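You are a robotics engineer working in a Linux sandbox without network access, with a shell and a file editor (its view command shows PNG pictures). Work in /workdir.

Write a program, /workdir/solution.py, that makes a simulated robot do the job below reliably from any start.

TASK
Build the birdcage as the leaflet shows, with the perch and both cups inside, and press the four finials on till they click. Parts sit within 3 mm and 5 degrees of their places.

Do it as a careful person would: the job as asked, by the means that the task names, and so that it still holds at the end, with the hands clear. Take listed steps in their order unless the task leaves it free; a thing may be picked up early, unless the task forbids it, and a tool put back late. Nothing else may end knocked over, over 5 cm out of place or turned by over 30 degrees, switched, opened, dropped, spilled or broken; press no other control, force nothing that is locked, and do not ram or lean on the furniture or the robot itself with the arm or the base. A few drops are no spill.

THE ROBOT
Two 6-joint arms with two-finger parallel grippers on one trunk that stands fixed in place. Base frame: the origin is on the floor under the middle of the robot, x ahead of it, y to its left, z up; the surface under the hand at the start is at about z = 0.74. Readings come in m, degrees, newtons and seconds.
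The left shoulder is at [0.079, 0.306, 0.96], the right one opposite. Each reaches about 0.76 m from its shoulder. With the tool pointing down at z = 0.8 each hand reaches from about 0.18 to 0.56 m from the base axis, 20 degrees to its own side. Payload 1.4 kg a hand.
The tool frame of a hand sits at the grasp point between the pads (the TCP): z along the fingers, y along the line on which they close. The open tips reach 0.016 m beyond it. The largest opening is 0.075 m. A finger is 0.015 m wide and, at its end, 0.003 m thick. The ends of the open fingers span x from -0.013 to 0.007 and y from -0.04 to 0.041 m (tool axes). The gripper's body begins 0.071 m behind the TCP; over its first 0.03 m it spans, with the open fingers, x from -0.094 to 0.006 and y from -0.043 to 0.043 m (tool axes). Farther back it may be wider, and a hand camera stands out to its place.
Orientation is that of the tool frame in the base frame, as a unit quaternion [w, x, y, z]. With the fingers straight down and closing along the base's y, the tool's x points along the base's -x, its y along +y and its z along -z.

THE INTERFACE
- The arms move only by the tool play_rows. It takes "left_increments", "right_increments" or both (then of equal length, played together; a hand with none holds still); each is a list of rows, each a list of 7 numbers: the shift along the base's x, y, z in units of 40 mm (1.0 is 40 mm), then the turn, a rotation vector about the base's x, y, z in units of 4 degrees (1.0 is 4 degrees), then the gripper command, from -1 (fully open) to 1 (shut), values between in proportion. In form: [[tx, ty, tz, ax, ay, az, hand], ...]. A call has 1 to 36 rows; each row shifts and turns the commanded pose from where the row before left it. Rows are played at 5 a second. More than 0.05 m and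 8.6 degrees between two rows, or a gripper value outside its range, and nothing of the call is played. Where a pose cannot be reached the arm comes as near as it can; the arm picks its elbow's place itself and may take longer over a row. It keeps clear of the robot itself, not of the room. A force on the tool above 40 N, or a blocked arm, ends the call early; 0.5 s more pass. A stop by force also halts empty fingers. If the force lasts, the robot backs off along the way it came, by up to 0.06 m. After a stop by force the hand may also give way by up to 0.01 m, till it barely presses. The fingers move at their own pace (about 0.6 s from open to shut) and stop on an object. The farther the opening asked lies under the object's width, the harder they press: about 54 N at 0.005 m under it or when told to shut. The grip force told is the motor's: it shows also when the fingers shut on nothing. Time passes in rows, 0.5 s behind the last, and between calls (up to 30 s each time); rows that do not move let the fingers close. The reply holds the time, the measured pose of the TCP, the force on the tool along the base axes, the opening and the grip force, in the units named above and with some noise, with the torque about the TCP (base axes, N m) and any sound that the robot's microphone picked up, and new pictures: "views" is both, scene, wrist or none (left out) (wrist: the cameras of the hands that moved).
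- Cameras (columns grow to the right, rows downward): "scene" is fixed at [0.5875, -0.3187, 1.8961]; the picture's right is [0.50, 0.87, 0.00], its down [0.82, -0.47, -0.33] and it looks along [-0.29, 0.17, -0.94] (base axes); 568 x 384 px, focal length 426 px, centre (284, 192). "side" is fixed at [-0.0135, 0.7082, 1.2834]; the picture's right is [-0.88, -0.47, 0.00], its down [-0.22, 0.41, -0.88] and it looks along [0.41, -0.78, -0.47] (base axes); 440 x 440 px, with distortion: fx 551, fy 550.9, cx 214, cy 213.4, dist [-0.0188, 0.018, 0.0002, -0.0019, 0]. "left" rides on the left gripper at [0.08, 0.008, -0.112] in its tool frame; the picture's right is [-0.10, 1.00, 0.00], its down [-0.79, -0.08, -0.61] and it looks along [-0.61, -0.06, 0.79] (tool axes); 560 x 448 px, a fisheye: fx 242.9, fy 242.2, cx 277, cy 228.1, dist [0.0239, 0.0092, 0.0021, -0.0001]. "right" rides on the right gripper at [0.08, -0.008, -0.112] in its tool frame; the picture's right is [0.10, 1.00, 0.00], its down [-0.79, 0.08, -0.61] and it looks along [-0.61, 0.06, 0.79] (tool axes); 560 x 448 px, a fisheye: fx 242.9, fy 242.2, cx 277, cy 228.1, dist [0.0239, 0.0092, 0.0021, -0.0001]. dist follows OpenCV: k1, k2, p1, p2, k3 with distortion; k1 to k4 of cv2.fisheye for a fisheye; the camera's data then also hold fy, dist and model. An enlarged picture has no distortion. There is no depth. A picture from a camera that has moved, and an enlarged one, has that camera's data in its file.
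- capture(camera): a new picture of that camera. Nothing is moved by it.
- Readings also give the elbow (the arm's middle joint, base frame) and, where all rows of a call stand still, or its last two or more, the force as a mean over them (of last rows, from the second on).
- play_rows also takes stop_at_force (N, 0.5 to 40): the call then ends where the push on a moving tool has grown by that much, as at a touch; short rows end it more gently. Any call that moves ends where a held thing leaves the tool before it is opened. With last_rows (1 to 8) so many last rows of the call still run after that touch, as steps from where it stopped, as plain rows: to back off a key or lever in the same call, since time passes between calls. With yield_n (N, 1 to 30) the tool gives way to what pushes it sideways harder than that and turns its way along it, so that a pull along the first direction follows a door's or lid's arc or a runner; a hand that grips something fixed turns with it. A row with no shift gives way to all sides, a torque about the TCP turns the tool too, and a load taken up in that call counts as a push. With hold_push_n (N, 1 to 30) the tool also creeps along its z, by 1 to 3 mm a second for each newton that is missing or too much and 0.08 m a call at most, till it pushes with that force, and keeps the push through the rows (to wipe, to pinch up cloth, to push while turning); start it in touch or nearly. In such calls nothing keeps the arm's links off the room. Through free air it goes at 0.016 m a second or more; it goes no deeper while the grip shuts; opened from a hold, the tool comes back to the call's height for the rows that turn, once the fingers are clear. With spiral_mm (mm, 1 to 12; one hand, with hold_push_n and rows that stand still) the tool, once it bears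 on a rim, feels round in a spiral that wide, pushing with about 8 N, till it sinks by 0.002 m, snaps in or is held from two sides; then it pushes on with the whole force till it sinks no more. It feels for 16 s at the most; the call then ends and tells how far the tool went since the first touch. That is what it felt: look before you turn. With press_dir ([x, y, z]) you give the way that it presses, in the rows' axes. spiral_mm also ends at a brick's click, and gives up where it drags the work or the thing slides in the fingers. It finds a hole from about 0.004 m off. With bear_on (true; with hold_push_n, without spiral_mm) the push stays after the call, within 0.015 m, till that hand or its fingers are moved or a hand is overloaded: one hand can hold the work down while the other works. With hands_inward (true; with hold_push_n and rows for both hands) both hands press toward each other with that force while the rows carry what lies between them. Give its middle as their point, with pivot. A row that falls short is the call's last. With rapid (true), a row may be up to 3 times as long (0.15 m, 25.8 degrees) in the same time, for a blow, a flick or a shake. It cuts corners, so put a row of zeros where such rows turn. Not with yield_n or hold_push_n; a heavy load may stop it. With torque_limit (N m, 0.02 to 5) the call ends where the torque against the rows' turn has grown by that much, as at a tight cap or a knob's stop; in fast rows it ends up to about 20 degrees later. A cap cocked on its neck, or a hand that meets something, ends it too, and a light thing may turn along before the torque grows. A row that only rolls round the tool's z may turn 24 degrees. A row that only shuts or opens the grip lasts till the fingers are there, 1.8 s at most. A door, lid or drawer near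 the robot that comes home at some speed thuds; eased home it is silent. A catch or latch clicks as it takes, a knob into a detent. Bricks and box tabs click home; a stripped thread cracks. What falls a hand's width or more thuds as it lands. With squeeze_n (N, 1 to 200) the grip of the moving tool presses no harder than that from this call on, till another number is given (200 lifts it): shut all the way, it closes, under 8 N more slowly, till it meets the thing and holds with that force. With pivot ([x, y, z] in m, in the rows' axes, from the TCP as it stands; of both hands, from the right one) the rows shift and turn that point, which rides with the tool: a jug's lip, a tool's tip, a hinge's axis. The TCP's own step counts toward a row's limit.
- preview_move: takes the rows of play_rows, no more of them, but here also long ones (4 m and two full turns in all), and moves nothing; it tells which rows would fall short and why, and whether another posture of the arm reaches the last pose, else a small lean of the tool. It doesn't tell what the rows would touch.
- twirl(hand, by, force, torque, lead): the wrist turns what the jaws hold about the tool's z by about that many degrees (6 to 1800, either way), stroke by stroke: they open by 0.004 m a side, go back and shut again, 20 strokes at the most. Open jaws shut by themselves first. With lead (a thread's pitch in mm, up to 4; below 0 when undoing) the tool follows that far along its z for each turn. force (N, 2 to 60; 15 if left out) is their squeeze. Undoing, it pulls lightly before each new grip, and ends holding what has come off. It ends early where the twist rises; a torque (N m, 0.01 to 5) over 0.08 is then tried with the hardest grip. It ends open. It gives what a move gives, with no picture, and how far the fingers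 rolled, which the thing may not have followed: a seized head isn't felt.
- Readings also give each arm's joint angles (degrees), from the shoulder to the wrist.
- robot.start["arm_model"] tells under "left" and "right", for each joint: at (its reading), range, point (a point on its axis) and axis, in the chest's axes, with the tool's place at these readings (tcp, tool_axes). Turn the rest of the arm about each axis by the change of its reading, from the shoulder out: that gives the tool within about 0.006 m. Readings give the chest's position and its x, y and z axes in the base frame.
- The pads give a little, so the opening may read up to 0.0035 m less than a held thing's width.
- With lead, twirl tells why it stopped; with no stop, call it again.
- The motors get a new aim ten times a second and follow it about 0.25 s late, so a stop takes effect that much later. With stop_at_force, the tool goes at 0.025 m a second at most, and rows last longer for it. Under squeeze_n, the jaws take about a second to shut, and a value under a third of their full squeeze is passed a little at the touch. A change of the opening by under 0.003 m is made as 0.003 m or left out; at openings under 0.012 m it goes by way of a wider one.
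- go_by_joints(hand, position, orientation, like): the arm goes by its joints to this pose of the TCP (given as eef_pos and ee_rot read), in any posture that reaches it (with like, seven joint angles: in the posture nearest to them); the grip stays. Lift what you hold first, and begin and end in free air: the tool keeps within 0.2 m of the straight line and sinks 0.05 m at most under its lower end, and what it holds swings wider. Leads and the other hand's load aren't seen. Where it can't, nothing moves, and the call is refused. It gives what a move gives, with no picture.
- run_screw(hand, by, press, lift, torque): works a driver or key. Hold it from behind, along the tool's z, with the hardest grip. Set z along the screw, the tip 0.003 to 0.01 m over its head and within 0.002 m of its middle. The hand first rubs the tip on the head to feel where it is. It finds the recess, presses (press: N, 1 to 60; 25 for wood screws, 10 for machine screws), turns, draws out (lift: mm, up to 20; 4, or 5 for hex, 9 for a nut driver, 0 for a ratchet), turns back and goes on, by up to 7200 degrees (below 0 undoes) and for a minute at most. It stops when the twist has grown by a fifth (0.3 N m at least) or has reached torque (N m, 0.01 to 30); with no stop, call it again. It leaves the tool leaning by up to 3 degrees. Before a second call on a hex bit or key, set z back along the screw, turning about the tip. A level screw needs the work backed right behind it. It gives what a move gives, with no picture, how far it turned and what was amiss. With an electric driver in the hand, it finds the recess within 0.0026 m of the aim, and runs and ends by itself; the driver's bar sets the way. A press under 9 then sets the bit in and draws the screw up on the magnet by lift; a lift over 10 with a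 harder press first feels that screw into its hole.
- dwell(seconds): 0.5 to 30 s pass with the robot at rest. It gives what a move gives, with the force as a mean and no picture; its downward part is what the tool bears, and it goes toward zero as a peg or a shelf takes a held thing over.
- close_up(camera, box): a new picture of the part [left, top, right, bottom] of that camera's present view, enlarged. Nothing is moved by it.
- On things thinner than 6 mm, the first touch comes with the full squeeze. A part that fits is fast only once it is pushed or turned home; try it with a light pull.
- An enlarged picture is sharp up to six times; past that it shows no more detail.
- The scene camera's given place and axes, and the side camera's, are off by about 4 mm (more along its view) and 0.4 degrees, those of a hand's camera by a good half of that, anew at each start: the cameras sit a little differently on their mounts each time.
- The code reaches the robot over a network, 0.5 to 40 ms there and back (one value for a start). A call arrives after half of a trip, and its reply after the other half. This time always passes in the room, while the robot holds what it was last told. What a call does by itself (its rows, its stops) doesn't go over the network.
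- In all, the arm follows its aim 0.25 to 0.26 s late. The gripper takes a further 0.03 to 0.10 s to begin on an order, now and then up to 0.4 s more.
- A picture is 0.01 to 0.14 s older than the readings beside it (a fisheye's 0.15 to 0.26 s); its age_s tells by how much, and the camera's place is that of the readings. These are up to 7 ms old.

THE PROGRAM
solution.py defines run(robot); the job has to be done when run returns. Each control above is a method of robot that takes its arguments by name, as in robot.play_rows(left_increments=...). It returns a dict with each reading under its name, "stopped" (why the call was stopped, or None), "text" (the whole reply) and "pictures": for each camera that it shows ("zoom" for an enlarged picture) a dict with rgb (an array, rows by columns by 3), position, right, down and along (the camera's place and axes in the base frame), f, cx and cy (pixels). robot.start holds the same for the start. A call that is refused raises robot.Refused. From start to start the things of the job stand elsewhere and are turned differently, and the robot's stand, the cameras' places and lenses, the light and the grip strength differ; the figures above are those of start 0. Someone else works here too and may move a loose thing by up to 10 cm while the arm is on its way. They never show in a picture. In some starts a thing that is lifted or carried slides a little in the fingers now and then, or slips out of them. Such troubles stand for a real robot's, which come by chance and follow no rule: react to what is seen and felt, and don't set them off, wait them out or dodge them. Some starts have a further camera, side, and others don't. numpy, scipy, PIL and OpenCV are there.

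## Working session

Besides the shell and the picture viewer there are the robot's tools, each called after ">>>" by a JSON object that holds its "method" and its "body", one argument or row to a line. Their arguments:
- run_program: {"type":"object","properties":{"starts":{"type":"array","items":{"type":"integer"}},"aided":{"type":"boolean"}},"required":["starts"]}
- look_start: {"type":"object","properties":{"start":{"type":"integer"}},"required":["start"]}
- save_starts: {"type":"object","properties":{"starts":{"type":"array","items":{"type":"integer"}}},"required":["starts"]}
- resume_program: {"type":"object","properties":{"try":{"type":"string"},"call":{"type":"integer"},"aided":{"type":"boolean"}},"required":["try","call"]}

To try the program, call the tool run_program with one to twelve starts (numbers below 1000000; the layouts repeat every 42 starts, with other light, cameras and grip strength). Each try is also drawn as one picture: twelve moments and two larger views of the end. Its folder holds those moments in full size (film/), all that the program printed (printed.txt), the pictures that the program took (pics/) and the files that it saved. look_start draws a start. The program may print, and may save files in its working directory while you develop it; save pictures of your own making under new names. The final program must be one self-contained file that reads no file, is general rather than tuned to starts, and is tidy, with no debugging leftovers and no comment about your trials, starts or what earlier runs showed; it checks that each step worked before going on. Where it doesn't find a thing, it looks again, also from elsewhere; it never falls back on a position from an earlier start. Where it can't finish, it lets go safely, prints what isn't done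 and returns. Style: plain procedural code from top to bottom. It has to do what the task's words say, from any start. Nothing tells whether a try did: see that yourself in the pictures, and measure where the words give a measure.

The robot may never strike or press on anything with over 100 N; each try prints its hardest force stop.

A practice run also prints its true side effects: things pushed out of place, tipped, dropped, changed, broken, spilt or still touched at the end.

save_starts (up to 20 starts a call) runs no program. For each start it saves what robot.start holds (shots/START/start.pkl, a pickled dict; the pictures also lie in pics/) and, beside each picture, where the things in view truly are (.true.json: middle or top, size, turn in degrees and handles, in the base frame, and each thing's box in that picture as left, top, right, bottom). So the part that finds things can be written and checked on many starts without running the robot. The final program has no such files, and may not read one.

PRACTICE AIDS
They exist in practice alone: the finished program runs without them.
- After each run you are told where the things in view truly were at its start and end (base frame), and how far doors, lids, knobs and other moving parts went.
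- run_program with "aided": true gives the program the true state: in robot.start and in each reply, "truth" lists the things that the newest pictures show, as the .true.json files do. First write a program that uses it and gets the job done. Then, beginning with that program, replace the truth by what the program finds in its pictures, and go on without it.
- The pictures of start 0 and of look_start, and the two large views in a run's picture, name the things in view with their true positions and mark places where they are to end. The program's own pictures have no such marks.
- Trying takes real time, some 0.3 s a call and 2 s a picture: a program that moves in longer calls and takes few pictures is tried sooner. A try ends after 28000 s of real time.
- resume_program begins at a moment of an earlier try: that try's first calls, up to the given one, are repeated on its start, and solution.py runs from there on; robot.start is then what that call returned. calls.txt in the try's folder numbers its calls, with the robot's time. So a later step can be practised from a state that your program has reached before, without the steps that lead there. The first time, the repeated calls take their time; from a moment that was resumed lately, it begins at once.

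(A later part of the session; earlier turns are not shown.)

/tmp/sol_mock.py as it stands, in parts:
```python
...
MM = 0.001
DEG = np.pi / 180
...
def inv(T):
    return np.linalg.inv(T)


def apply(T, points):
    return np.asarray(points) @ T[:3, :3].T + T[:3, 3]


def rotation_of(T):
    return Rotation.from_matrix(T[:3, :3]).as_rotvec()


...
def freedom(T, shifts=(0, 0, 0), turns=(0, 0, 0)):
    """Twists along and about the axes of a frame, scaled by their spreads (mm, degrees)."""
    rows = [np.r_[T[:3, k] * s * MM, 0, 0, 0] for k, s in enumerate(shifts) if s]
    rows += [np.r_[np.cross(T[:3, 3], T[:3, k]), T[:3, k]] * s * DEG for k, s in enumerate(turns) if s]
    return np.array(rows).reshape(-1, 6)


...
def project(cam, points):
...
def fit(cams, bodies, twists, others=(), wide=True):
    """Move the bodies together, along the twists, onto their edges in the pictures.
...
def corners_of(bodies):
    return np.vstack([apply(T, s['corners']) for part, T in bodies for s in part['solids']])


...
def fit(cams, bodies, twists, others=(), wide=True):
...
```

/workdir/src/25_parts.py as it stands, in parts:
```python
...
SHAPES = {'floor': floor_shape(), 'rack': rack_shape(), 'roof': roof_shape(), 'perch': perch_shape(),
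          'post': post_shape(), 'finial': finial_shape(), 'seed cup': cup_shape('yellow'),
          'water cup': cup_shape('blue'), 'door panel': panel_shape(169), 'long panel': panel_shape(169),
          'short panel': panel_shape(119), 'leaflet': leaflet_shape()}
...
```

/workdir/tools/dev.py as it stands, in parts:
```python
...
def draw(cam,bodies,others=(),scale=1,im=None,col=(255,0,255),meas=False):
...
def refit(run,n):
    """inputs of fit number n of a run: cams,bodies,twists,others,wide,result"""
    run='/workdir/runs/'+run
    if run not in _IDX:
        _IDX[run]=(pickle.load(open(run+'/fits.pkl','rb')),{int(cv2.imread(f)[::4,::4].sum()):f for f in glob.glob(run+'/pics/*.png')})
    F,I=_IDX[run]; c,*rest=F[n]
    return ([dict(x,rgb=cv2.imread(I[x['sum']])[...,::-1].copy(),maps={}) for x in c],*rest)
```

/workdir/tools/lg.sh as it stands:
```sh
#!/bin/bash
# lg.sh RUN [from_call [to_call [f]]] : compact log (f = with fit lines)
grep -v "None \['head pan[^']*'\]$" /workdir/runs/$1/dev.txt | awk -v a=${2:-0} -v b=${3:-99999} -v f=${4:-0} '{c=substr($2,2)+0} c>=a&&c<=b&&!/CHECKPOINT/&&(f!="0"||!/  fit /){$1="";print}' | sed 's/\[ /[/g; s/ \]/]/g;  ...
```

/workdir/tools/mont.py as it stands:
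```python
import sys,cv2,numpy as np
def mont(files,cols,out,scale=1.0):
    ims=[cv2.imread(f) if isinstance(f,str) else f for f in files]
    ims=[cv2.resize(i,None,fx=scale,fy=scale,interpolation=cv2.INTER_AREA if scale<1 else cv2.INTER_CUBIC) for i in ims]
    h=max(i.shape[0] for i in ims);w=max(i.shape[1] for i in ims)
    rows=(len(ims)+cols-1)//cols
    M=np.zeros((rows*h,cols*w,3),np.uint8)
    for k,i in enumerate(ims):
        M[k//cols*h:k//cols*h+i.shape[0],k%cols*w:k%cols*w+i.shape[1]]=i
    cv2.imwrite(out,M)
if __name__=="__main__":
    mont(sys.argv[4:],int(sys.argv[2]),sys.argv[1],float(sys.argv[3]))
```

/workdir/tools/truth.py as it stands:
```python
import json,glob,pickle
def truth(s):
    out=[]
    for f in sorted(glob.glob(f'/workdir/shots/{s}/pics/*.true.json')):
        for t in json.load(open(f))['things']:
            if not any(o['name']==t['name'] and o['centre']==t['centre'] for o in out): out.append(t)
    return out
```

View /tmp/a.png

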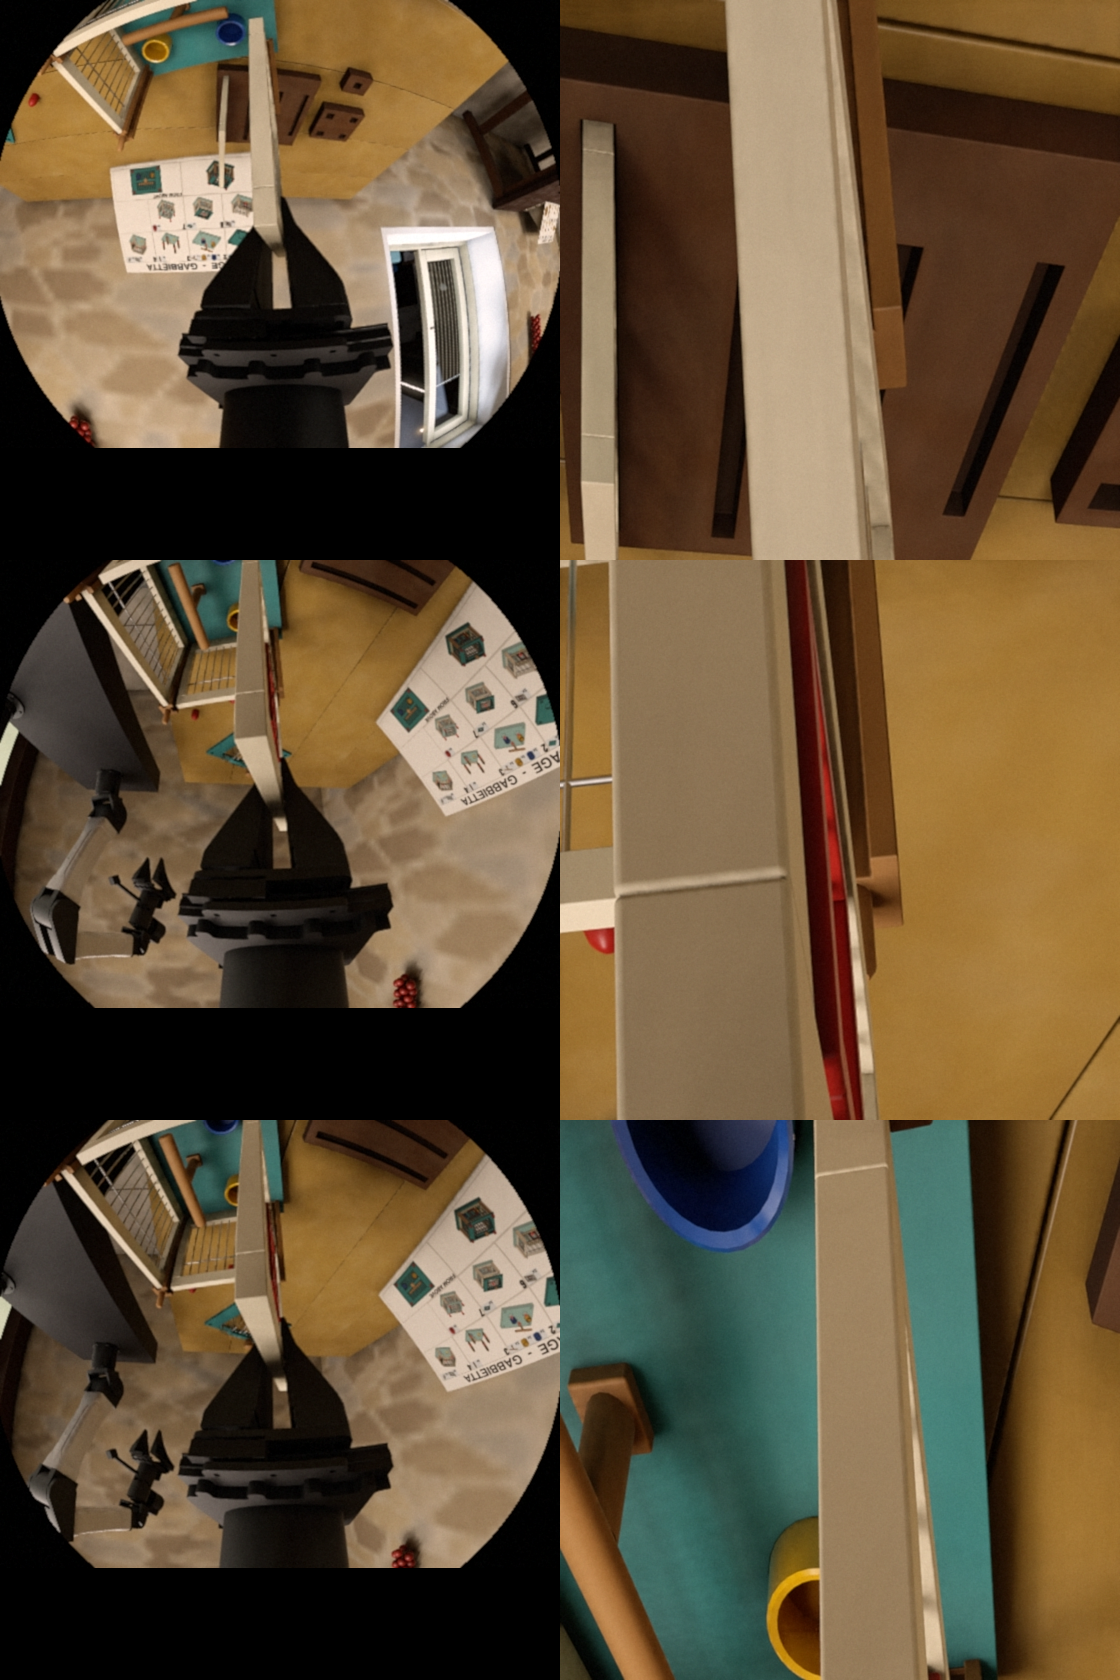

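```bash
cd /workdir; W=140 tools/lg.sh 017_start4 570 760 | head -60; echo; W=140 tools/lg.sh 017_start11 790 1180 | head -90
```

```text
#570 held .025 [-.8 -.4 -2.1]
#576 miss [-1.21 .01 0] [-1.2 0 6.4] [.3 -0 -.1] F [.4 -.4 -1.1]
#579 miss [.21 .21 -0] [.2 .2 -1.2] [-.1 0 -0] F [2.1 -.2 9.8]
#582 miss [.92 .23 -0] [.9 .2 -1.3] [.1 -.1 .3] F [-.3 -.2 9.4]
#584 miss [.42 -1.59 -0] [.4 -1.6 -1.5] [.2 -0 .1] F [1.7 1.2 7.7]
#587 miss [-.91 -.74 -0] [-.9 -.7 -1.4] [.3 0 -0] F [2.3 .6 11.4]
#590 miss [-.25 .31 -0] [-.3 .3 -1.6] [.3 -0 -.1] F [2.5 .6 10.1]
#593 miss [-1.56 -1.13 -0] [-1.6 -1.1 -1.9] [.6 0 .1] F [-1.3 -1 7.7]
#595 miss [-.36 .1 -0] [-.4 .1 -1.8] [.6 0 -.1] F [2 .4 7.5]
#598 miss [.91 .84 -0] [.9 .8 -1.9] [.7 -0 -.1] F [1.9 .5 10.6]
#601 miss [1.56 .02 -0] [1.6 0 -1.9] [.8 -0 .2] F [1 1.1 10.1]
#604 miss [3.61 .54 -0] [3.6 .5 -3.9] [2 -.8 .6] F [.4 .4 9]
#606 IN [-.8 -2.9 -6.5] [.3 -.2 .3] F [1.6 1.4 2.9]
#612 SLID roof [-3.6 -16 -.4] [-12 2.7 -.8]
#612 miss [1.32 -8.95 0] [1.3 -8.9 8.3] [-8.4 .5 -.6] F [-1.7 -1.5 -.4]
#615 SLID roof [.6 7 1.6] [.4 .2 .4]
#618 miss [.18 -1.88 0] [.2 -1.9 5.7] [-8.1 .9 -.5] F [1 1.4 .1]
#621 IN [.3 4.8 -4.8] [-4.7 .4 -0] F [.4 0 9.8]
#623 miss [1.01 4.87 0] [1 4.9 17.1] [-3.3 -.1 .1] F [-3.6 -1.8 -.9]
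#628 miss [.79 4.68 0] [.8 4.7 17.6] [-3.5 .1 0] F [-1.7 -1.4 -2]
#631 !! play_rows stopped in row 4 (right hand): the force on the tool changed by as much as was asked; the commanded pose now lies on the 
#635 miss [-.39 .69 0] [-.4 .7 20] [-6.4 1.1 -.9] F [-1.8 -1.6 -2.2]
#638 !! play_rows stopped in row 4 (right hand): the force on the tool changed by as much as was asked; the commanded pose now lies on the 
#642 miss [2.63 4.65 0] [2.6 4.6 16] [-2 .4 1.5] F [-2.7 -1.1 -1]
#643 TROUBLE the roof does not go home
#649 miss [4.09 -3.64 0] [4.1 -3.6 8.9] [-.8 -1 -.1] F [1.9 1.4 .5]
#652 miss [4.77 4.5 0] [4.8 4.5 2.5] [.8 -1.5 -.2] F [3 -.2 8.3]
#656 miss [-.61 1.39 0] [-.6 1.4 1.1] [.6 -1 .2] F [1.4 -.5 7.8]
#659 miss [-1.28 -.05 0] [-1.3 -.1 .4] [.6 -.8 .4] F [2.4 -.3 8.1]
#663 miss [-10.93 -.85 -0] [-10.9 -.8 -3.4] [.6 2.1 -.5] F [.2 -3 7]
#666 miss [-6.04 -.02 -0] [-6 -0 -3.7] [.6 2 -.3] F [-.3 -.2 7.7]
#668 IN [-4.2 -1.4 -4.3] [.8 2.2 -.3] F [-1.6 -.5 6.5]
#671 miss [-5.68 -2.51 0] [-5.7 -2.5 16] [-.2 3.1 -.4] F [-3.7 -1.3 -.3]
#676 miss [-5.62 -1.9 0] [-5.6 -1.9 15.6] [.2 3 -.3] F [1.7 -.3 1.6]
#681 miss [-4.77 -1.92 0] [-4.8 -1.9 15.2] [.7 2.7 -0] F [-2.1 -1 0]
#686 miss [-4.22 -.1 0] [-4.2 -.1 13.6] [1.8 2.9 0] F [-1.8 -1 -.3]
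#687 TROUBLE the roof does not go home
#693 miss [-2.62 -4.41 0] [-2.6 -4.4 6.6] [-1.2 .2 0] F [3.1 1.6 .3]
#697 miss [3.8 6.23 0] [3.8 6.2 0] [.7 -.4 -.6] F [.8 -.7 8.7]
#702 miss [1.82 3.34 -0] [1.8 3.3 -.7] [.3 -.7 0] F [-2.2 -.3 9.4]
#705 miss [-3.51 -1.87 -0] [-3.5 -1.9 -1.4] [.9 .3 .1] F [2.2 .9 7.1]
#708 miss [-.75 -1.91 -0] [-.7 -1.9 -1.4] [1 .2 .2] F [2.2 .6 7.4]
#712 miss [4.58 -.18 -0] [4.6 -.2 -4.9] [1.6 -1.7 .4] F [-.8 .2 5.3]
#714 IN [3.5 .3 -5.4] [1.2 -1.5 .6] F [-.9 -.7 7]
#718 miss [6.83 1.46 0] [6.8 1.5 13.3] [1.3 -2.9 .8] F [.2 .2 -.4]
#723 miss [3.45 .85 0] [3.5 .9 15.8] [.4 -1.9 1] F [-.6 -.7 2.1]
#729 miss [5.92 1.04 0] [5.9 1 11.4] [2.7 -2.9 .5] F [-2.2 -1.2 0]
#735 LETGO roof [1.4 .8 -2.3] [1.4 -1.2 .2] [2 -.9 8.7]
#739 SITS roof
#739 TAKE finial 1 right 4.00 [-25 32 117 20 -0 5]>[38 -10 126 54 5 -20] to [230 -165 902]/150
#743 REST finial 1 ('[-.7 -3.1 0] [0 0 -.4]', 'stands')
#752 held .0163 [-.1 0 -2.2]
#757 miss [-1.52 -1.62 0] ['post 1', 'roof'] [-1.5 -1.6 8.5] [-.8 .8 .4] F [.5 -.4 .5]

#790 miss [-1.04 6.47 -0] ['post 4'] [-1 6.5 -15.7] [-.3 .2 .1] F [.8 -.7 .4]
#791 IN [2.3 -.2 -16.8] [-.3 .2 .1] F [-1.1 2.2 -.8]
#798 LETGO long panel [.5 1.8 -10] [-0 0 .3] [-.3 -.5 1.1]
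#801 SITS long panel
#801 TAKE short panel 1 left 3.20 [-18 5 136 1 12 -14]>[-67 36 85 32 31 -45] to [300 -127 764]/-15
#810 held .007 [.1 -.7 -1.7]
#815 miss [4.91 .01 0] ['post 2'] [5 -.1 30.6] [-.5 -1 .2] F [-1.7 3.2 -.9]
#818 miss [9.06 -1.27 0] ['post 2'] [10.6 -1.9 30.4] [-1 -2.5 .8] F [-.2 -2 7.6]
#828 IN [-8 6.4 -6] [.3 .1 -0] F [1.2 -2.1 .5]
#830 miss [-8.62 3.35 0] ['post 1'] [-11.3 4.1 3.7] [.6 .6 -.1] F [1.2 -2.1 .5]
#833 IN [-3.5 1.1 -6.2] [.6 .4 .1] F [1.6 -6.7 2.7]
#838 miss [-.59 .38 0] [-.6 .4 15.1] [.2 -.5 -.3] F [-1.3 3.6 -.3]
#845 miss [-.35 .53 0] [-.3 .5 15.1] [.1 -0 -.4] F [-.7 2.3 -.8]
#852 miss [-.24 .53 0] [-.2 .5 16.8] [.2 -.1 -.5] F [-.8 4.2 -.3]
#859 miss [.64 .36 0] [.6 .4 14.3] [.1 -0 -.3] F [.4 .6 .8]
#860 TROUBLE the short panel 1 does not go home
#865 miss [-5.73 3.37 0] ['post 2'] [-5.7 3.4 23.9] [1 1.8 -.6] F [-1.3 4 -2.1]
#873 IN [-1.5 .9 -6.8] [.4 .5 -.1] F [1.6 -4 1.9]
#875 miss [4.22 -.43 -0] ['post 1'] [4 -.4 -.3] [-.3 -1.3 .3] F [1.6 -4 1.9]
#878 IN [.4 1.6 -7.2] [.3 .4 -.1] F [1.4 -2.5 .6]
#884 miss [.52 -.13 0] [.5 -.1 13.5] [-.4 -.6 0] F [0 2.4 -1]
#890 miss [.78 .13 0] [.8 .1 14.3] [-.1 -.2 .2] F [.1 1 -1.1]
#897 miss [1.01 .06 0] [1 .1 13.6] [-.3 -.4 .2] F [-.9 2.7 -1.1]
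#904 miss [1.29 .09 0] [1.3 .1 14.3] [-.3 -.5 .2] F [-.1 2.5 -.8]
#905 TROUBLE the short panel 1 does not go home
#911 miss [-1.72 3.24 0] ['post 2'] [-1.7 3.2 27.4] [.4 .1 .1] F [-2.5 3.2 -3.5]
#919 IN [.5 2.1 -6.9] [.2 .3 .1] F [.9 -4.4 1.1]
#921 miss [.7 .03 0] ['post 1'] [.7 0 3.6] [-.1 .3 .4] F [.9 -4.4 1.1]
#924 IN [-.6 .3 -6.3] [.1 .4 -.1] F [.6 -3.4 1.2]
#929 miss [1.07 -.72 0] [1.1 -.7 14.8] [-.6 -.3 -.2] F [-1 3.1 -1.2]
#937 miss [2.43 -.94 0] [2.4 -.9 13.1] [-.6 -.7 -.1] F [-1.5 3.9 .6]
#943 miss [1.08 -.71 0] [1.1 -.7 14.6] [-.8 -.7 0] F [-.9 .7 -1.2]
#950 miss [.07 -.78 0] [.1 -.8 15.2] [-1.1 -.7 .1] F [-2.1 4.5 -1.4]
#951 TROUBLE the short panel 1 does not go home
#957 miss [-.59 3.39 0] ['post 2'] [-.7 3.3 25.9] [.5 .3 -.1] F [-2 4.7 -4]
#965 IN [-.4 1.4 -6.7] [.1 .2 .1] F [1.6 -3.3 1.7]
#967 miss [1.09 -.19 0] ['post 1'] [1 -.1 2.1] [0 -.1 .6] F [1.6 -3.3 1.7]
#970 IN [.3 .4 -6.2] [.2 .1 -.1] F [2.2 -3.6 1.3]
#976 miss [1.26 -.89 0] [1.3 -.9 13.4] [-.7 -.7 -.3] F [-.6 .1 .2]
#982 miss [1.81 -.56 0] [1.8 -.6 13.1] [-.7 -.5 .1] F [-.3 .7 -1.3]
#989 miss [.9 -.51 0] [.9 -.5 13.8] [-.8 -.7 .1] F [.3 1.4 -.9]
#996 miss [1.27 -.53 0] [1.3 -.5 13] [-.8 -.8 .1] F [-1 3 -.3]
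#997 TROUBLE the short panel 1 does not go home
#1000 SLID short panel 1 [-9.8 .9 -16.7] [.5 4.4 -.2]
#1001 LETGO short panel 1 [7.7 4.5 8.2] [.3 -1.3 .1] [-5.5 .5 14.1]
#1005 TAKE short panel 1 left 3.24 [-18 5 136 1 12 -14]>[-67 35 86 32 31 -45] to [299 -126 764]/-15
#1014 held .0064 [-1 .5 -1.6]
#1019 SLID short panel 1 [-4.1 .5 -12.2] [.4 3.4 .3]
#1019 miss [-2.6 .98 0] ['post 2'] [-2.5 .9 11.6] [.9 2.4 0] F [-2.6 6.2 -3.5]
#1023 IN [-1.6 2.6 -6.9] [.5 .5 -.1] F [1.4 -3 .6]
#1025 miss [-2.44 3.29 0] ['post 1'] [-2.1 3.2 3.9] [.9 1.6 .3] F [1.4 -3 .6]
#1028 IN [.5 -.2 -6.5] [.4 .5 .3] F [1.5 -3.1 .7]
#1037 LETGO short panel 1 [1.1 .5 -13.4] [-.3 .1 .1] [.9 -1.3 .1]
#1040 SITS short panel 1
#1040 TAKE short panel 2 left 3.80 [-8 7 129 15 5 -8]>[-45 14 115 25 15 -27] to [344 48 764]/-15
#1048 held .0068 [1.6 0 -1.2]
#1053 miss [-.96 -.03 0] ['post 3'] [-1 -0 26.6] [.1 -.2 .1] F [-2.3 1.3 -.9]
#1064 miss [5.96 .9 0] ['post 3'] [6.7 .5 -.9] [-.3 -.8 .3] F [1 -1.8 8.2]
#1066 IN [-5.3 3 -6.8] [.1 0 -.1] F [1.1 -.7 .9]
#1068 miss [-2.18 1.73 0] ['post 4'] [-2.5 1.8 .4] [-.4 -1.3 .3] F [1.1 -.7 .9]
#1071 IN [-.9 1.1 -7.5] [.2 .1 0] F [1.1 -1.8 .6]
#1077 LETGO short panel 2 [.8 2.2 -1.5] [0 .1 .2] [-2.7 2.8 9.7]
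#1081 SITS short panel 2
#1081 TAKE door panel right 3.59 [57 50 64 42 -32 50]>[29 15 117 18 28 -38] to [385 -56 764]/75
#1089 held .0069 [-.1 -.4 -1.8]
#1094 miss [-.8 -3 0] ['post 3'] [-.6 -3 25.6] [-.2 .3 -0] F [-3.9 -2.6 -3.5]
#1102 IN [-1 -1.5 -7.2] [-.3 .4 -.2] F [2.6 -.1 .5]
#1104 miss [-1.27 -1.06 0] ['post 2'] [-1.3 -1.1 .7] [-.1 .1 -.4] F [2.6 -.1 .5]
#1107 IN [.3 -.2 -7.2] [-.3 .5 0] F [1.9 1 .6]
#1113 LETGO door panel [-2.7 -.8 -3.1] [.4 .5 -.1] [-1.9 -3.8 9.7]
#1117 SITS door panel
#1117 TAKE roof right 3.94 [-21 48 75 45 -16 52]>[43 11 96 53 1 -1] to [323 -40 894]/-105
#1125 held .025 [.4 .5 -3]
#1126 !! play_rows stopped in row 7 (right hand): the held thing left the tool; the commanded pose is now the measured one ['stopped in row
#1126 TROUBLE the roof slipped out of the fingers
#1133 TAKE roof right 3.95 [-19 46 78 42 -15 44]>[44 11 96 53 1 -1] to [323 -40 894]/-105
#1141 held .025 [.6 .4 -1.9]
#1147 miss [-.54 -1.84 0] [-.5 -1.8 8.1] [-.1 .1 .2] F [2.7 .6 1.1]
#1150 IN [-.6 .3 -7.1] [-.1 .2 .2] F [3.2 2.3 .2]
#1156 LETGO roof [-.1 .8 -1.1] [.3 -.2 -0] [1.1 .5 9.9]
#1160 SITS roof
#1160 TAKE finial 1 right 4.00 [2 33 115 23 -5 32]>[46 -2 119 53 0 1] to [236 -110 902]/45
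#1164 REST finial 1 ('[-.3 -1.1 0] [0 0 -.1]', 'stands')
#1172 held .0165 [.6 -.2 -1.4]
#1177 miss [-.46 -1.48 0] ['post 1', 'roof'] [-.4 -1.4 8.2] [-.8 1.1 -0] F [-.6 -.8 .8]
```

```bash
cd /workdir; W=140 tools/lg.sh 017_start4 540 590 1 | grep -v "locate<see " | head -40
```

```text
#540 fit 326 locate<see_cage ['floor'] x2 share .70 n 1363 [-.3 -.1 -.3] [-.2 .1 .1]
#540 fit 327 see_load<see_load ['door panel'] x2 share .65 n 239 [1 -.4 -.1] [-.3 .3 0]
#540 fit 328 miss<g ['post'] x2 share .82 n 159 [0 .1 0] [-0 -0 .7]
#540 miss [-.03 -1.45 0] ['post 2'] [-.1 -1.4 25.6] [-0 -.3 -.2] F [-1.9 -.6 -1.6]
#548 IN [-1.3 -.8 -6.9] [-.3 .2 -.1] F [1.6 1.2 .1]
#550 fit 329 locate<see_cage ['floor'] x2 share .67 n 1711 [-.4 -.1 .7] [.1 -.1 .1]
#550 fit 330 see_load<see_load ['door panel'] x2 share .82 n 228 [1.7 -.4 .2] [-.2 0 -.1]
#550 fit 331 miss<g ['post'] x2 share .76 n 49 [-0 -0 -0] [-0 .1 -.5]
#550 miss [-1.9 .5 0] ['post 1'] [-1.7 .5 2.1] [-.3 0 -.4] F [1.6 1.2 .1]
#553 IN [1.1 .3 -6.6] [-.1 -.1 .2] F [.6 .9 1.2]
#558 LETGO door panel [.5 .3 -2] [.1 0 -0] [-5.3 -1.1 16.1]
#562 fit 332 locate<see_cage ['floor'] x1 share .69 n 1615 [-.5 .1 -.2] [0 .1 -.2]
#562 fit 333 check_seat<g ['door panel'] x1 share .62 n 140 [-.2 -.7 .2] [-.2 .2 0]
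#562 SITS door panel
#562 TAKE roof right 3.91 [-29 56 60 47 -19 51]>[32 2 106 52 18 -39] to [320 -101 894]/180
#570 held .025 [-.8 -.4 -2.1]
#573 fit 336 see_load<see_load ['roof'] x1 share .74 n 352 [1 4.9 -3.8] [3 -.4 -2.7]
#574 fit 337 locate<see_cage ['floor'] x1 share .61 n 2223 [-.4 -.3 -0] [0 -0 -.2]
#574 fit 338 see_load<see_load ['roof'] x1 share .82 n 205 [-.3 -5.7 -.6] [-.1 -.2 -.5]
#576 fit 339 locate<see_cage ['floor'] x1 share .58 n 2011 [.1 .1 -.1] [-0 0 -0]
#576 fit 340 see_load<see_load ['roof'] x1 share .74 n 254 [-.4 .5 -0] [.2 -.1 0]
#576 miss [-1.21 .01 0] [-1.2 0 6.4] [.3 -0 -.1] F [.4 -.4 -1.1]
#579 fit 341 locate<see_cage ['floor'] x1 share .58 n 1851 [.2 .4 -0] [-0 0 -0]
#579 fit 342 see_load<see_load ['roof'] x1 share .86 n 274 [-.2 -.1 .1] [-.6 0 .1]
#579 miss [.21 .21 -0] [.2 .2 -1.2] [-.1 0 -0] F [2.1 -.2 9.8]
#582 fit 343 locate<see_cage ['floor'] x1 share .54 n 1829 [.2 .3 0] [-0 0 -0]
#582 fit 344 see_load<see_load ['roof'] x1 share .84 n 272 [-.7 -.6 .4] [-1.1 .2 .2]
#582 miss [.92 .23 -0] [.9 .2 -1.3] [.1 -.1 .3] F [-.3 -.2 9.4]
#584 fit 345 locate<see_cage ['floor'] x1 share .55 n 1868 [-.4 -0 .1] [-0 -0 .1]
#584 fit 346 see_load<see_load ['roof'] x1 share .83 n 271 [-.8 -.8 -.3] [-1.3 .4 .1]
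#584 miss [.42 -1.59 -0] [.4 -1.6 -1.5] [.2 -0 .1] F [1.7 1.2 7.7]
#587 fit 347 locate<see_cage ['floor'] x1 share .55 n 1830 [0 0 .2] [-0 -0 0]
#587 fit 348 see_load<see_load ['roof'] x1 share .82 n 269 [-1.4 -2.1 .1] [-1.8 .7 -0]
#587 miss [-.91 -.74 -0] [-.9 -.7 -1.4] [.3 0 -0] F [2.3 .6 11.4]
#590 fit 349 locate<see_cage ['floor'] x1 share .54 n 1839 [0 .3 .1] [-.1 0 -.1]
#590 fit 350 see_load<see_load ['roof'] x1 share .83 n 275 [-1.5 -2.2 -.1] [-2.3 1 -.1]
#590 miss [-.25 .31 -0] [-.3 .3 -1.6] [.3 -0 -.1] F [2.5 .6 10.1]
```

```bash
cd /workdir; python3 - <<'E'
exec(open('/workdir/tools/dev.py').read())
ims=[]
for n in (337,341):
    c,b,tw,o,w,f=refit('017_start4',n); c=c[0]; b=[(p,f['move']@T) for p,T in b]
    im=draw(c,b,o,scale=3,meas=True); px=project(c,corners_of(b))*3
    lo=np.maximum(px.min(0)-60,0).astype(int); hi=(px.max(0)+90).astype(int)
    if not ims: box=(lo,hi)
    lo,hi=box; ims.append(im[lo[1]:hi[1],lo[0]:hi[0]])
    for p,T in b:
        if p is SHAPES['post']:
            g=fit([c],[(p,T)],freedom(T,(.5,.5,.3),(1.5,1.5,1.5)),[x for x in b if x[1] is not T]+o)
            print(n,(inv(b[0][1])@T)[:2,3],'tip',(inv(b[0][1])[:3,:3]@(apply(g['move']@T,(0,0,.15))-apply(T,(0,0,.15)))/MM).round(1),round(g['share'],2),g['count'])
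cv2.imwrite('/tmp/a.png',np.hstack(ims))
E
```

```text
(no output)
```

View /tmp/a.png

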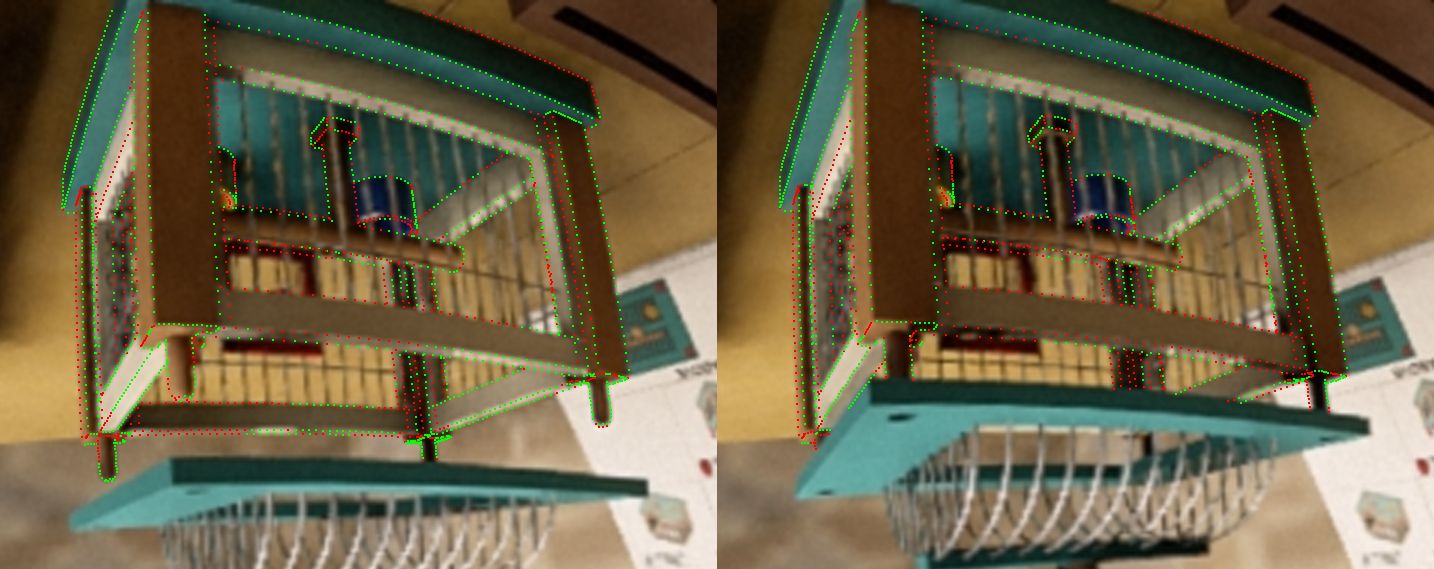

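```bash
cd /workdir; cat > exp/lean.py <<'E'
exec(open('/workdir/tools/dev.py').read())
import re
def leans(run,n):
    c,b,tw,o,w,f=refit(run,n); b=[(p,f['move']@T) for p,T in b]; out=[]
    for p,T in b:
        if p['edges'].shape==SHAPES['post']['edges'].shape:
            g=fit(c,[(p,T)],freedom(T,(.5,.5,.3),(1.2,1.2,1.5)),[x for x in b if x[1] is not T]+o)
            out.append('%s %s %.2f/%d'%(((inv(b[0][1])@T)[:2,3]/MM).round(),(inv(b[0][1])[:3,:3]@(apply(g['move']@T,(0,0,.15))-apply(T,(0,0,.15)))/MM).round(1)[:2],g['share'],g['count']))
    print(run,n,'%.2f'%f['share'],' | '.join(out).replace('. ',' ').replace('.]',']'))
for n in (337,339,341,343): leans('017_start4',n)
ns=[int(m) for m in re.findall(r"#11(?:4[3-9]) +fit (\d+) locate<see_cage",open('/workdir/runs/017_start11/dev.txt').read())]
for n in ns: leans('017_start11',n)
E
python3 exp/lean.py
```

```text
017_start4 337 0.61 [-90 -65] [-0.6  0.7] 0.49/220 | [ 90 -65] [ 0.1 -0.5] 0.71/146 | [90 65] [ 0.8 -0.7] 0.66/217 | [-90  65] [-0  -0.2] 0.73/189
017_start4 339 0.58 [-90 -65] [-0.5  0.5] 0.42/198 | [ 90 -65] [-0.2 -0.2] 0.66/66 | [90 65] [ 0.1 -1.1] 0.64/215 | [-90  65] [-0.1  0.1] 0.74/188
017_start4 341 0.58 [-90 -65] [-0.5  0.1] 0.44/165 | [ 90 -65] [1.2 0.9] 0.44/50 | [90 65] [-0.1  0 ] 0.64/206 | [-90  65] [0.1 0.8] 0.73/175
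017_start4 343 0.54 [-90 -65] [-0.9  1 ] 0.45/169 | [ 90 -65] [-0.3 -0.3] 0.63/53 | [90 65] [1 1] 0.63/207 | [-90  65] [0.3 1 ] 0.71/173
017_start11 612 0.65 [-90  65] [0.8 0.3] 0.55/224 | [-90 -65] [-0.1  0.2] 0.24/26 | [ 90 -65] [-0.1 -1.8] 0.65/223 | [90 65] [0  0.3] 0.83/161
017_start11 614 0.65 [-90  65] [1.3 1.3] 0.51/209 | [-90 -65] [0 0] 0.00/0 | [ 90 -65] [-0.1  0.1] 0.65/206 | [90 65] [0.1 0.3] 0.78/149
```

```bash
cd /workdir; python3 - <<'E'
import cv2,numpy as np
a=[cv2.imread('runs/%s/f%04d.jpg'%rn) for rn in (('017_start4',336),('017_start20',400))]
cv2.imwrite('/tmp/a.png',np.hstack(a))
E
grep -h "WORK" runs/01[347]*/dev.txt; W=140 tools/lg.sh 017_start11 130 800 | grep -v "miss\| IN " | head -90
```

```text
  66.7 #28 WORK [320. -60. 740.]/0
  64.9 #28 WORK [320.  20. 740.]/0
  65.4 #28 WORK [320. -60. 740.]/180
  63.8 #28 WORK [320.  20. 740.]/0
  68.0 #28 WORK [320.  -0. 740.]/0
  72.0 #28 WORK [320. -40. 740.]/75
  63.5 #28 WORK [320. 120. 740.]/105
  73.4 #34 WORK [ 320. -100.  740.]/0
  66.1 #28 WORK [ 320. -100.  740.]/0
#131 held .0169 [2.1 -.1 -1.4]
#136 LETGO finial 4 [-0 .3 -.1] [-.1 -0 -.1] [-2.2 -.9 3.3]
#140 REST finial 4 ('[1.1 .9 -1.6] [-8.7 -5 -.4]', 'stands')
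#149 TAKE floor right 3.40 [55 36 110 33 -4 -105]>[34 47 90 47 4 49] to [320 -40 740]/75
#159 held .0627 [.8 2.6 -6.8]
#160 !! play_rows stopped in row 4 (right hand): the held thing left the tool; the commanded pose is now the measured one ['stopped in row 
#160 TROUBLE the floor slipped out of the fingers
#178 TAKE floor right 3.48 [57 34 112 33 -4 -103]>[34 46 90 47 4 49] to [320 -40 740]/75
#188 held .0627 [-.8 -.2 -6.6]
#194 LETGO floor [2.5 -.7 -.5] [0 -.7 0] [1.6 .8 4.8]
#198 TAKE seed cup left 3.96 [-30 63 57 40 5 -13]>[-58 52 74 43 18 -56] to [336 -95 756]/15
#210 held .0351 [-.9 -.1 -1.7]
#220 LETGO seed cup [1.1 0 1.1] [.1 -.5 0] [-.1 -1.7 11.4]
#224 SITS seed cup
#224 TAKE water cup right 2.89 [6 37 128 45 4 5]>[28 57 77 56 29 70] to [362 1 756]/-45
#237 held .0354 [.7 .2 -1.3]
#239 SLID water cup [-.1 .2 6.2] [-.7 -.4 -0]
#319 TROUBLE the water cup does not go in
#405 TROUBLE the water cup does not go in
#491 TROUBLE the water cup does not go in
#577 TROUBLE the water cup does not go in
#583 LETGO water cup [-4.8 -5.2 3.1] [-.2 .1 0] [.4 -.2 5.2]
#588 REST water cup ('[-4.5 -4.7 0] [0 0 -0]', 'stands')
#588 TAKE water cup right 2.58 [6 32 135 39 3 5]>[29 47 93 40 26 89] to [361 2 756]/-59
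#600 held .035 [.7 .3 -1.6]
#602 SLID water cup [-1 1.4 6.4] [-.7 .3 -0]
#614 LETGO water cup [-.6 -.8 2.8] [.9 1.2 -.4] [.1 -4.5 9.4]
#618 SITS water cup
#618 TAKE perch left 4.00 [10 8 136 36 11 -80]>[-55 39 87 47 -7 49] to [303 -35 764]/-104
#626 held .0112 [.1 -.2 -1.6]
#640 LETGO perch [.7 -.4 -.9] [-.1 .2 .3] [.3 -1.2 11.4]
#644 SITS perch
#644 TAKE post 1 left 3.76 [6 19 108 57 -19 97]>[-68 37 79 52 17 -52] to [236 -110 764]/-14
#653 held .0192 [-.7 -.3 -.3]
#667 LETGO post 1 [1.9 1.7 -1.1] [-.1 -.4 -0] [-.3 -2.4 13]
#671 SITS post 1
#671 TAKE post 2 left 3.65 [1 19 110 51 36 -88]>[-50 51 58 49 -27 48] to [363 -142 764]/76
#680 held .0191 [1.5 -1 -.7]
#706 LETGO post 2 [.9 -.9 -1.2] [-.5 .2 .3] [-.2 1.8 9.8]
#710 SITS post 2
#710 TAKE post 3 left 3.87 [3 17 112 27 -0 2]>[-34 37 79 55 -23 69] to [408 30 764]/165
#717 held .0192 [.1 -.4 -1.7]
#735 LETGO post 3 [.9 -.5 -1.2] [-.1 .1 .1] [-1.3 1.2 11.4]
#739 SITS post 3
#739 TAKE post 4 left 4.00 [10 30 92 49 -1 10]>[-46 17 109 45 6 -31] to [283 63 764]/-105
#746 held .0191 [.2 0 -1.3]
#760 LETGO post 4 [.5 1.8 .7] [.1 0 -0] [-.3 -1 10.6]
#764 SITS post 4
#764 TAKE long panel left 3.59 [-26 9 131 4 17 -21]>[-49 15 117 24 -32 48] to [260 -23 764]/-105
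#771 held .0072 [.1 .5 -1.1]
#787 SLID long panel [.2 3.3 -16.2] [1.5 -0 -.1]
#798 LETGO long panel [.5 1.8 -10] [-0 0 .3] [-.3 -.5 1.1]
```

View /tmp/a.png

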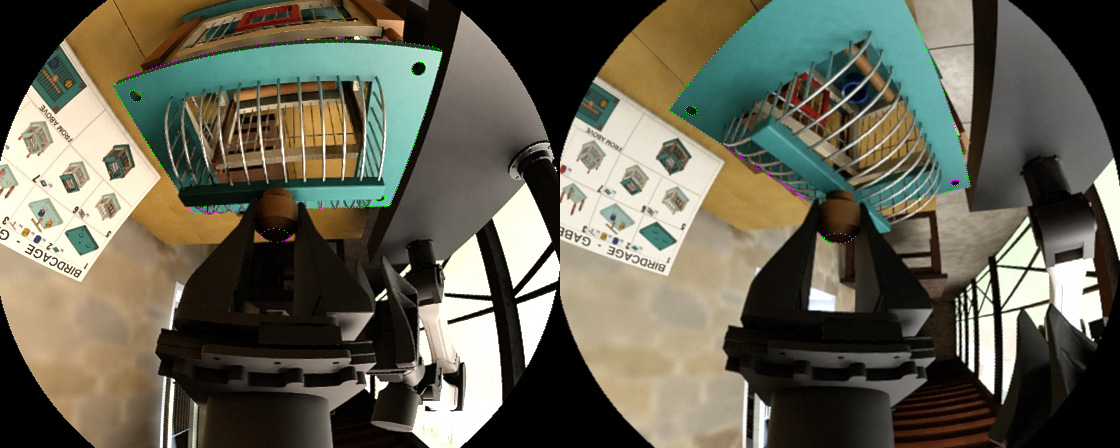

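```bash
cd /workdir; for r in runs/01*; do n=$(grep -c "held 0" $r/dev.txt 2>/dev/null); echo "== $r takes $n"; grep -h "left the tool\|SLID" $r/dev.txt 2>/dev/null | grep -v "SLID roof" | cut -c1-110 | sed 's/  */ /g'; done; grep -h "left the tool" runs/017_start11/dev.txt | head -1 | cut -c1-600; W=140 tools/lg.sh 014_start20 | grep -B4 -A3 "slipped"
```

```text
== runs/010_start20 takes 0
== runs/010_start24 takes 0
== runs/010_start7 takes 0
== runs/011_start11 takes 0
== runs/011_start27 takes 0
== runs/012_start17 takes 0
== runs/012_start3 takes 0
== runs/012_start31 takes 0
== runs/013_start0 takes 1
== runs/013_start20 takes 0
== runs/013_start7 takes 0
== runs/014_start0 takes 18
== runs/014_start20 takes 7
 292.4 #180 !! play_rows stopped in row 7 (right hand): the held thing left the tool; the commanded pose is no
== runs/014_start7 takes 28
== runs/015_start7 takes 3
1421.7 #1112 SLID finial 1 [-0.6 -0.4 1.3] [-3.1 2.4 -0. ]
1529.0 #1181 SLID finial 1 [-0.6 -0.6 2.7] [-4.4 2.8 -0. ]
1562.3 #1207 SLID finial 1 [-2.1 -0.2 0.4] [0.3 5.4 0. ]
1616.5 #1256 SLID finial 1 [-1.5 -1.7 1. ] [-4.4 2.9 -0.1]
== runs/016_start7 takes 7
== runs/017_start11 takes 26
 248.0 #160 !! play_rows stopped in row 4 (right hand): the held thing left the tool; the commanded pose is no
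 355.8 #239 SLID water cup [-0.1 0.2 6.2] [-0.7 -0.4 -0. ]
 705.3 #602 SLID water cup [-1. 1.4 6.4] [-0.7 0.3 -0. ]
 966.6 #787 SLID long panel [ 0.2 3.3 -16.2] [ 1.5 -0. -0.1]
1240.0 #1000 SLID short panel 1 [ -9.8 0.9 -16.7] [ 0.5 4.4 -0.2]
1261.6 #1019 SLID short panel 1 [ -4.1 0.5 -12.2] [0.4 3.4 0.3]
1410.7 #1126 !! play_rows stopped in row 7 (right hand): the held thing left the tool; the commanded pose is n
== runs/017_start20 takes 21
 136.1 #65 SLID finial 1 [-0.3 -0.6 -8.2] [ 2.4 -4.2 0.1]
 235.6 #150 SLID finial 3 [-1. 1.1 -9. ] [-1.1 -0.5 0. ]
 318.2 #218 SLID seed cup [ 4.2 2.5 -0.4] [ 0.4 -1.5 0. ]
 370.1 #264 SLID water cup [-0.4 5.4 -1.4] [ 0.9 -0.1 0.2]
== runs/017_start3 takes 9
== runs/017_start4 takes 23
 138.6 #64 SLID finial 1 [-0.7 -1.8 -7.3] [-0.4 0.1 0. ]
 248.0 #160 !! play_rows stopped in row 4 (right hand): the held thing left the tool; the commanded pose is now the measured one ['stopped in row 4 (right hand): the held thing left the tool; the commanded pose is now the measured one']
#164 LETGO floor [-.8 -3.6 2] [-.9 .7 -0] [1.3 -2 5]
#168 TAKE seed cup right 3.84 [17 65 57 36 0 3]>[47 33 110 39 27 -88] to [268 -10 756]/120
#179 held .0354 [.4 .7 -1.7]
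#180 !! play_rows stopped in row 7 (right hand): the held thing left the tool; the commanded pose is now the measured one ['stopped in row 
#180 TROUBLE the seed cup slipped out of the fingers
#219 !! play_rows None ["right hand out of reach, approached as far as the arm can: row 8 (row 8: the arm would meet the robot's body; shor
#219 TROUBLE the right arm was stopped: out of reach
#258 !! play_rows None ["right hand out of reach, approached as far as the arm can: row 8 (row 8: the arm would meet the robot's body; shor
```

```bash
cd /workdir; python3 - <<'E'
exec(open('/workdir/tools/dev.py').read())
import re
for run,nm in (('017_start11','water cup'),('017_start20','water cup'),('017_start20','seed cup'),('017_start3','seed cup'),('017_start3','water cup'),('017_start4','water cup')):
    L=re.findall(r"#(\d+) +fit (\d+) (\S+) \['%s'\] x(\d) share (\S+)"%nm,open('/workdir/runs/%s/dev.txt'%run).read())
    last=None;k=0
    for call,n,who,x,sh in L:
        if call==last or 'examine' in who or k>7: continue
        last=call;k+=1
        c,b,tw,o,w,f=refit(run,int(n)); g=fit(c,[(SHAPES[nm],b[0][1])],tw,o,w)
        print(run,nm,call,who,x,'old',sh,((f['move']@b[0][1]-b[0][1])[:3,3]/MM).round(1),'new %.2f'%g['share'],((g['move']@b[0][1]-b[0][1])[:3,3]/MM).round(1),(rotation_of(g['move'])/DEG).round(1))
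E
```

```text
017_start11 water cup 228 locate<see 2 old 0.49 [-6.1 -0.  -2. ] new 0.62 [-6.7 -0.5  3.6] [0.  0.1 0.2]
017_start11 water cup 231 locate<see 2 old 0.50 [-0.1 -0.3 -2.8] new 0.39 [ 0.1 -0.5  1. ] [-0. -0.  0.]
017_start11 water cup 239 see_load<see_load 1 old 0.41 [-0.5  0.5  0.3] new 0.37 [-0.7  0.8 -0.4] [-0.1 -0.  -0. ]
017_start11 water cup 242 see_load<see_load 2 old 0.76 [ 0.  -0.   2.1] new 0.72 [-0.   0.   3.3] [ 0. -0.  0.]
017_start11 water cup 248 see_load<see_load 2 old 0.74 [ 0.1 -0.   2.2] new 0.72 [0.  0.  3.3] [ 0. -0. -0.]
017_start11 water cup 253 see_load<see_load 2 old 0.80 [ 0.  -0.1  2. ] new 0.74 [-0.  -0.   3.1] [ 0.1  0.  -0. ]
017_start11 water cup 259 see_load<see_load 2 old 0.77 [ 0.  -0.1  2. ] new 0.72 [-0.  -0.   3.1] [ 0.1  0.  -0. ]
017_start11 water cup 263 see_load<see_load 2 old 0.76 [ 0. -0.  2.] new 0.73 [-0.1  0.   3.1] [ 0.1  0.1 -0. ]
017_start20 water cup 244 locate<see 2 old 0.39 [-0.4  0.  -0.8] new 0.52 [-0.4 -0.3  0.4] [-0.4  0.  -0. ]
017_start20 water cup 255 locate<see 2 old 0.56 [ 2.5  0.6 -0.4] new 0.73 [2.4 0.6 0.7] [-0.2  0.1 -0.1]
017_start20 water cup 258 locate<see 2 old 0.43 [-0.2 -1.3 -0.1] new 0.58 [-0.7 -1.3  1.2] [-0.   0.1  0. ]
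017_start20 water cup 264 see_load<see_load 1 old 0.33 [0.  0.5 0.6] new 0.42 [-0.   0.5  1.2] [-0.7 -0.  -0. ]
017_start20 water cup 267 see_load<see_load 2 old 0.42 [-0.   0.5 -0.1] new 0.40 [ 0.2 -3.6  0.7] [-3.6 -0.2 -0. ]
017_start20 water cup 275 check_seat<g 1 old 0.32 [ 0.1 -0.4 -1.1] new 0.32 [ 0.6 -0.1 -1.1] [-0. -0. -0.]
017_start20 water cup 279 locate<see 2 old 0.64 [ -1.7 -10.4   1.7] new 0.66 [-1.5 -9.8  2.9] [0.2 0.1 3.3]
017_start20 water cup 282 locate<see 2 old 0.56 [0.8 0.5 0.8] new 0.57 [0.9 0.9 1.8] [ 0.3 -0.1  1.6]
017_start20 seed cup 209 locate<see 2 old 0.68 [ 2.7 -1.3 -0.1] new 0.75 [ 2.7 -1.4  1. ] [0.1 0.3 0.2]
017_start20 seed cup 212 locate<see 2 old 0.61 [-0.2  0.3 -1.1] new 0.75 [-0.5  0.1  0.1] [-0.4  0.1  0.1]
017_start20 seed cup 218 see_load<see_load 1 old 0.48 [0.7 0.4 1.2] new 0.53 [0.3 0.1 1.8] [-0.4  0.5 -0. ]
017_start20 seed cup 221 see_load<see_load 2 old 0.54 [ 0.6  0.5 -0. ] new 0.34 [-0.7 -0.4 -0.4] [-0.4  0.5  0. ]
017_start20 seed cup 227 see_load<see_load 2 old 0.59 [-0.3 -0.4  0.3] new 0.46 [-1.1 -1.   1.4] [-0.6  0.7 -0. ]
017_start20 seed cup 232 see_load<see_load 2 old 0.60 [-0.3 -0.4  0.2] new 0.47 [-0.9 -0.7  1.1] [-0.6  1.  -0. ]
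017_start20 seed cup 241 check_seat<g 1 old 0.81 [-0.2  0.3 -0.4] new 0.69 [-0.1  0.3  0.5] [-0.1 -0.1  0. ]
017_start3 seed cup 171 locate<see 2 old 0.23 [ 4.9 -2.9 -0.5] new 0.21 [ 6.9  2.5 -0.5] [-0.  -0.2 -0.9]
017_start3 seed cup 189 locate<see 2 old 0.75 [-2.2 -4.3 -0.9] new 0.82 [-2.3 -4.7  0.5] [-0.1  0.5  0.3]
017_start3 seed cup 192 locate<see 2 old 0.57 [ 0.6 -0.1  0.4] new 0.64 [ 0.4 -0.5  1.8] [-0.1  0.1 -0. ]
017_start3 seed cup 197 see_load<see_load 1 old 0.61 [-0.   1.5  0.2] new 0.63 [0.1 0.8 1.3] [-0.4 -0.   0. ]
017_start3 seed cup 233 locate<see 2 old 0.84 [ 0.6 -1.9 -1.4] new 0.84 [ 0.6 -1.9 -0.3] [-0.2  0.  -0. ]
017_start3 seed cup 236 locate<see 2 old 0.69 [-1.1  0.  -0.2] new 0.75 [-1.1 -0.   0.8] [-0.3  0.1 -0. ]
017_start3 seed cup 242 see_load<see_load 1 old 0.40 [-0.4  1.1  0.7] new 0.48 [-0.2  1.2  1.2] [-0.4 -0.1 -0. ]
017_start3 seed cup 245 see_load<see_load 2 old 0.50 [-0.7  2.5  0.9] new 0.60 [-0.3  0.8  1.8] [-0.3 -0.1  0. ]
017_start3 water cup 258 locate<see 2 old 0.39 [ 1.1  3.3 -2.3] new 0.50 [ 1.   3.3 -1.3] [ 0.1 -0.2 -0.1]
017_start3 water cup 269 locate<see 2 old 0.41 [ 6.3  2.7 -2.3] new 0.73 [2.  2.4 0.5] [ 0.1 -0.5 -0.2]
017_start3 water cup 272 locate<see 2 old 0.36 [0.  0.1 0. ] new 0.32 [-1.6 -0.2 -0.1] [0. 0. 0.]
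017_start3 water cup 283 locate<see 2 old 0.44 [ 3.8  3.5 -1.7] new 0.72 [-0.5  2.1  1.4] [ 0.4 -0.1 -0.1]
017_start3 water cup 286 locate<see 2 old 0.34 [-0.1  0.3  1. ] new 0.37 [-0.7 -0.1  0.8] [ 0. -0.  0.]
017_start3 water cup 297 locate<see 2 old 0.37 [ 3.8  3.4 -1.7] new 0.69 [-0.3  3.6  0.9] [ 0.4 -0.4 -0.6]
017_start3 water cup 300 locate<see 2 old 0.35 [ 2.1 -2.5  0.2] new 0.33 [ 0.8 -2.1  0.3] [-0. -0. -0.]
017_start3 water cup 311 locate<see 2 old 0.29 [4.9 3.3 0.6] new 0.38 [1.7 2.7 2.1] [0.  0.2 0.1]
017_start4 water cup 235 locate<see 2 old 0.55 [ 0.9 -0.4 -1.3] new 0.72 [ 0.9 -0.4 -0.3] [-0.   0.1 -0. ]
017_start4 water cup 238 locate<see 2 old 0.57 [-0.2  0.3  0.2] new 0.71 [-0.3  0.3  1.2] [-0.  0.  0.]
017_start4 water cup 244 see_load<see_load 1 old 0.29 [-0.1  0.9  0.6] new 0.41 [-0.1  0.4 -0.2] [0.4 0.  0. ]
017_start4 water cup 247 see_load<see_load 2 old 0.32 [-0.1  1.7  0.4] new 0.51 [-0.1  0.6 -0.2] [0.6 0.1 0. ]
017_start4 water cup 257 check_seat<g 1 old 0.59 [-0.5  0.2 -0.9] new 0.54 [-0.5  0.3 -0.1] [-0.1 -0.1  0. ]
```

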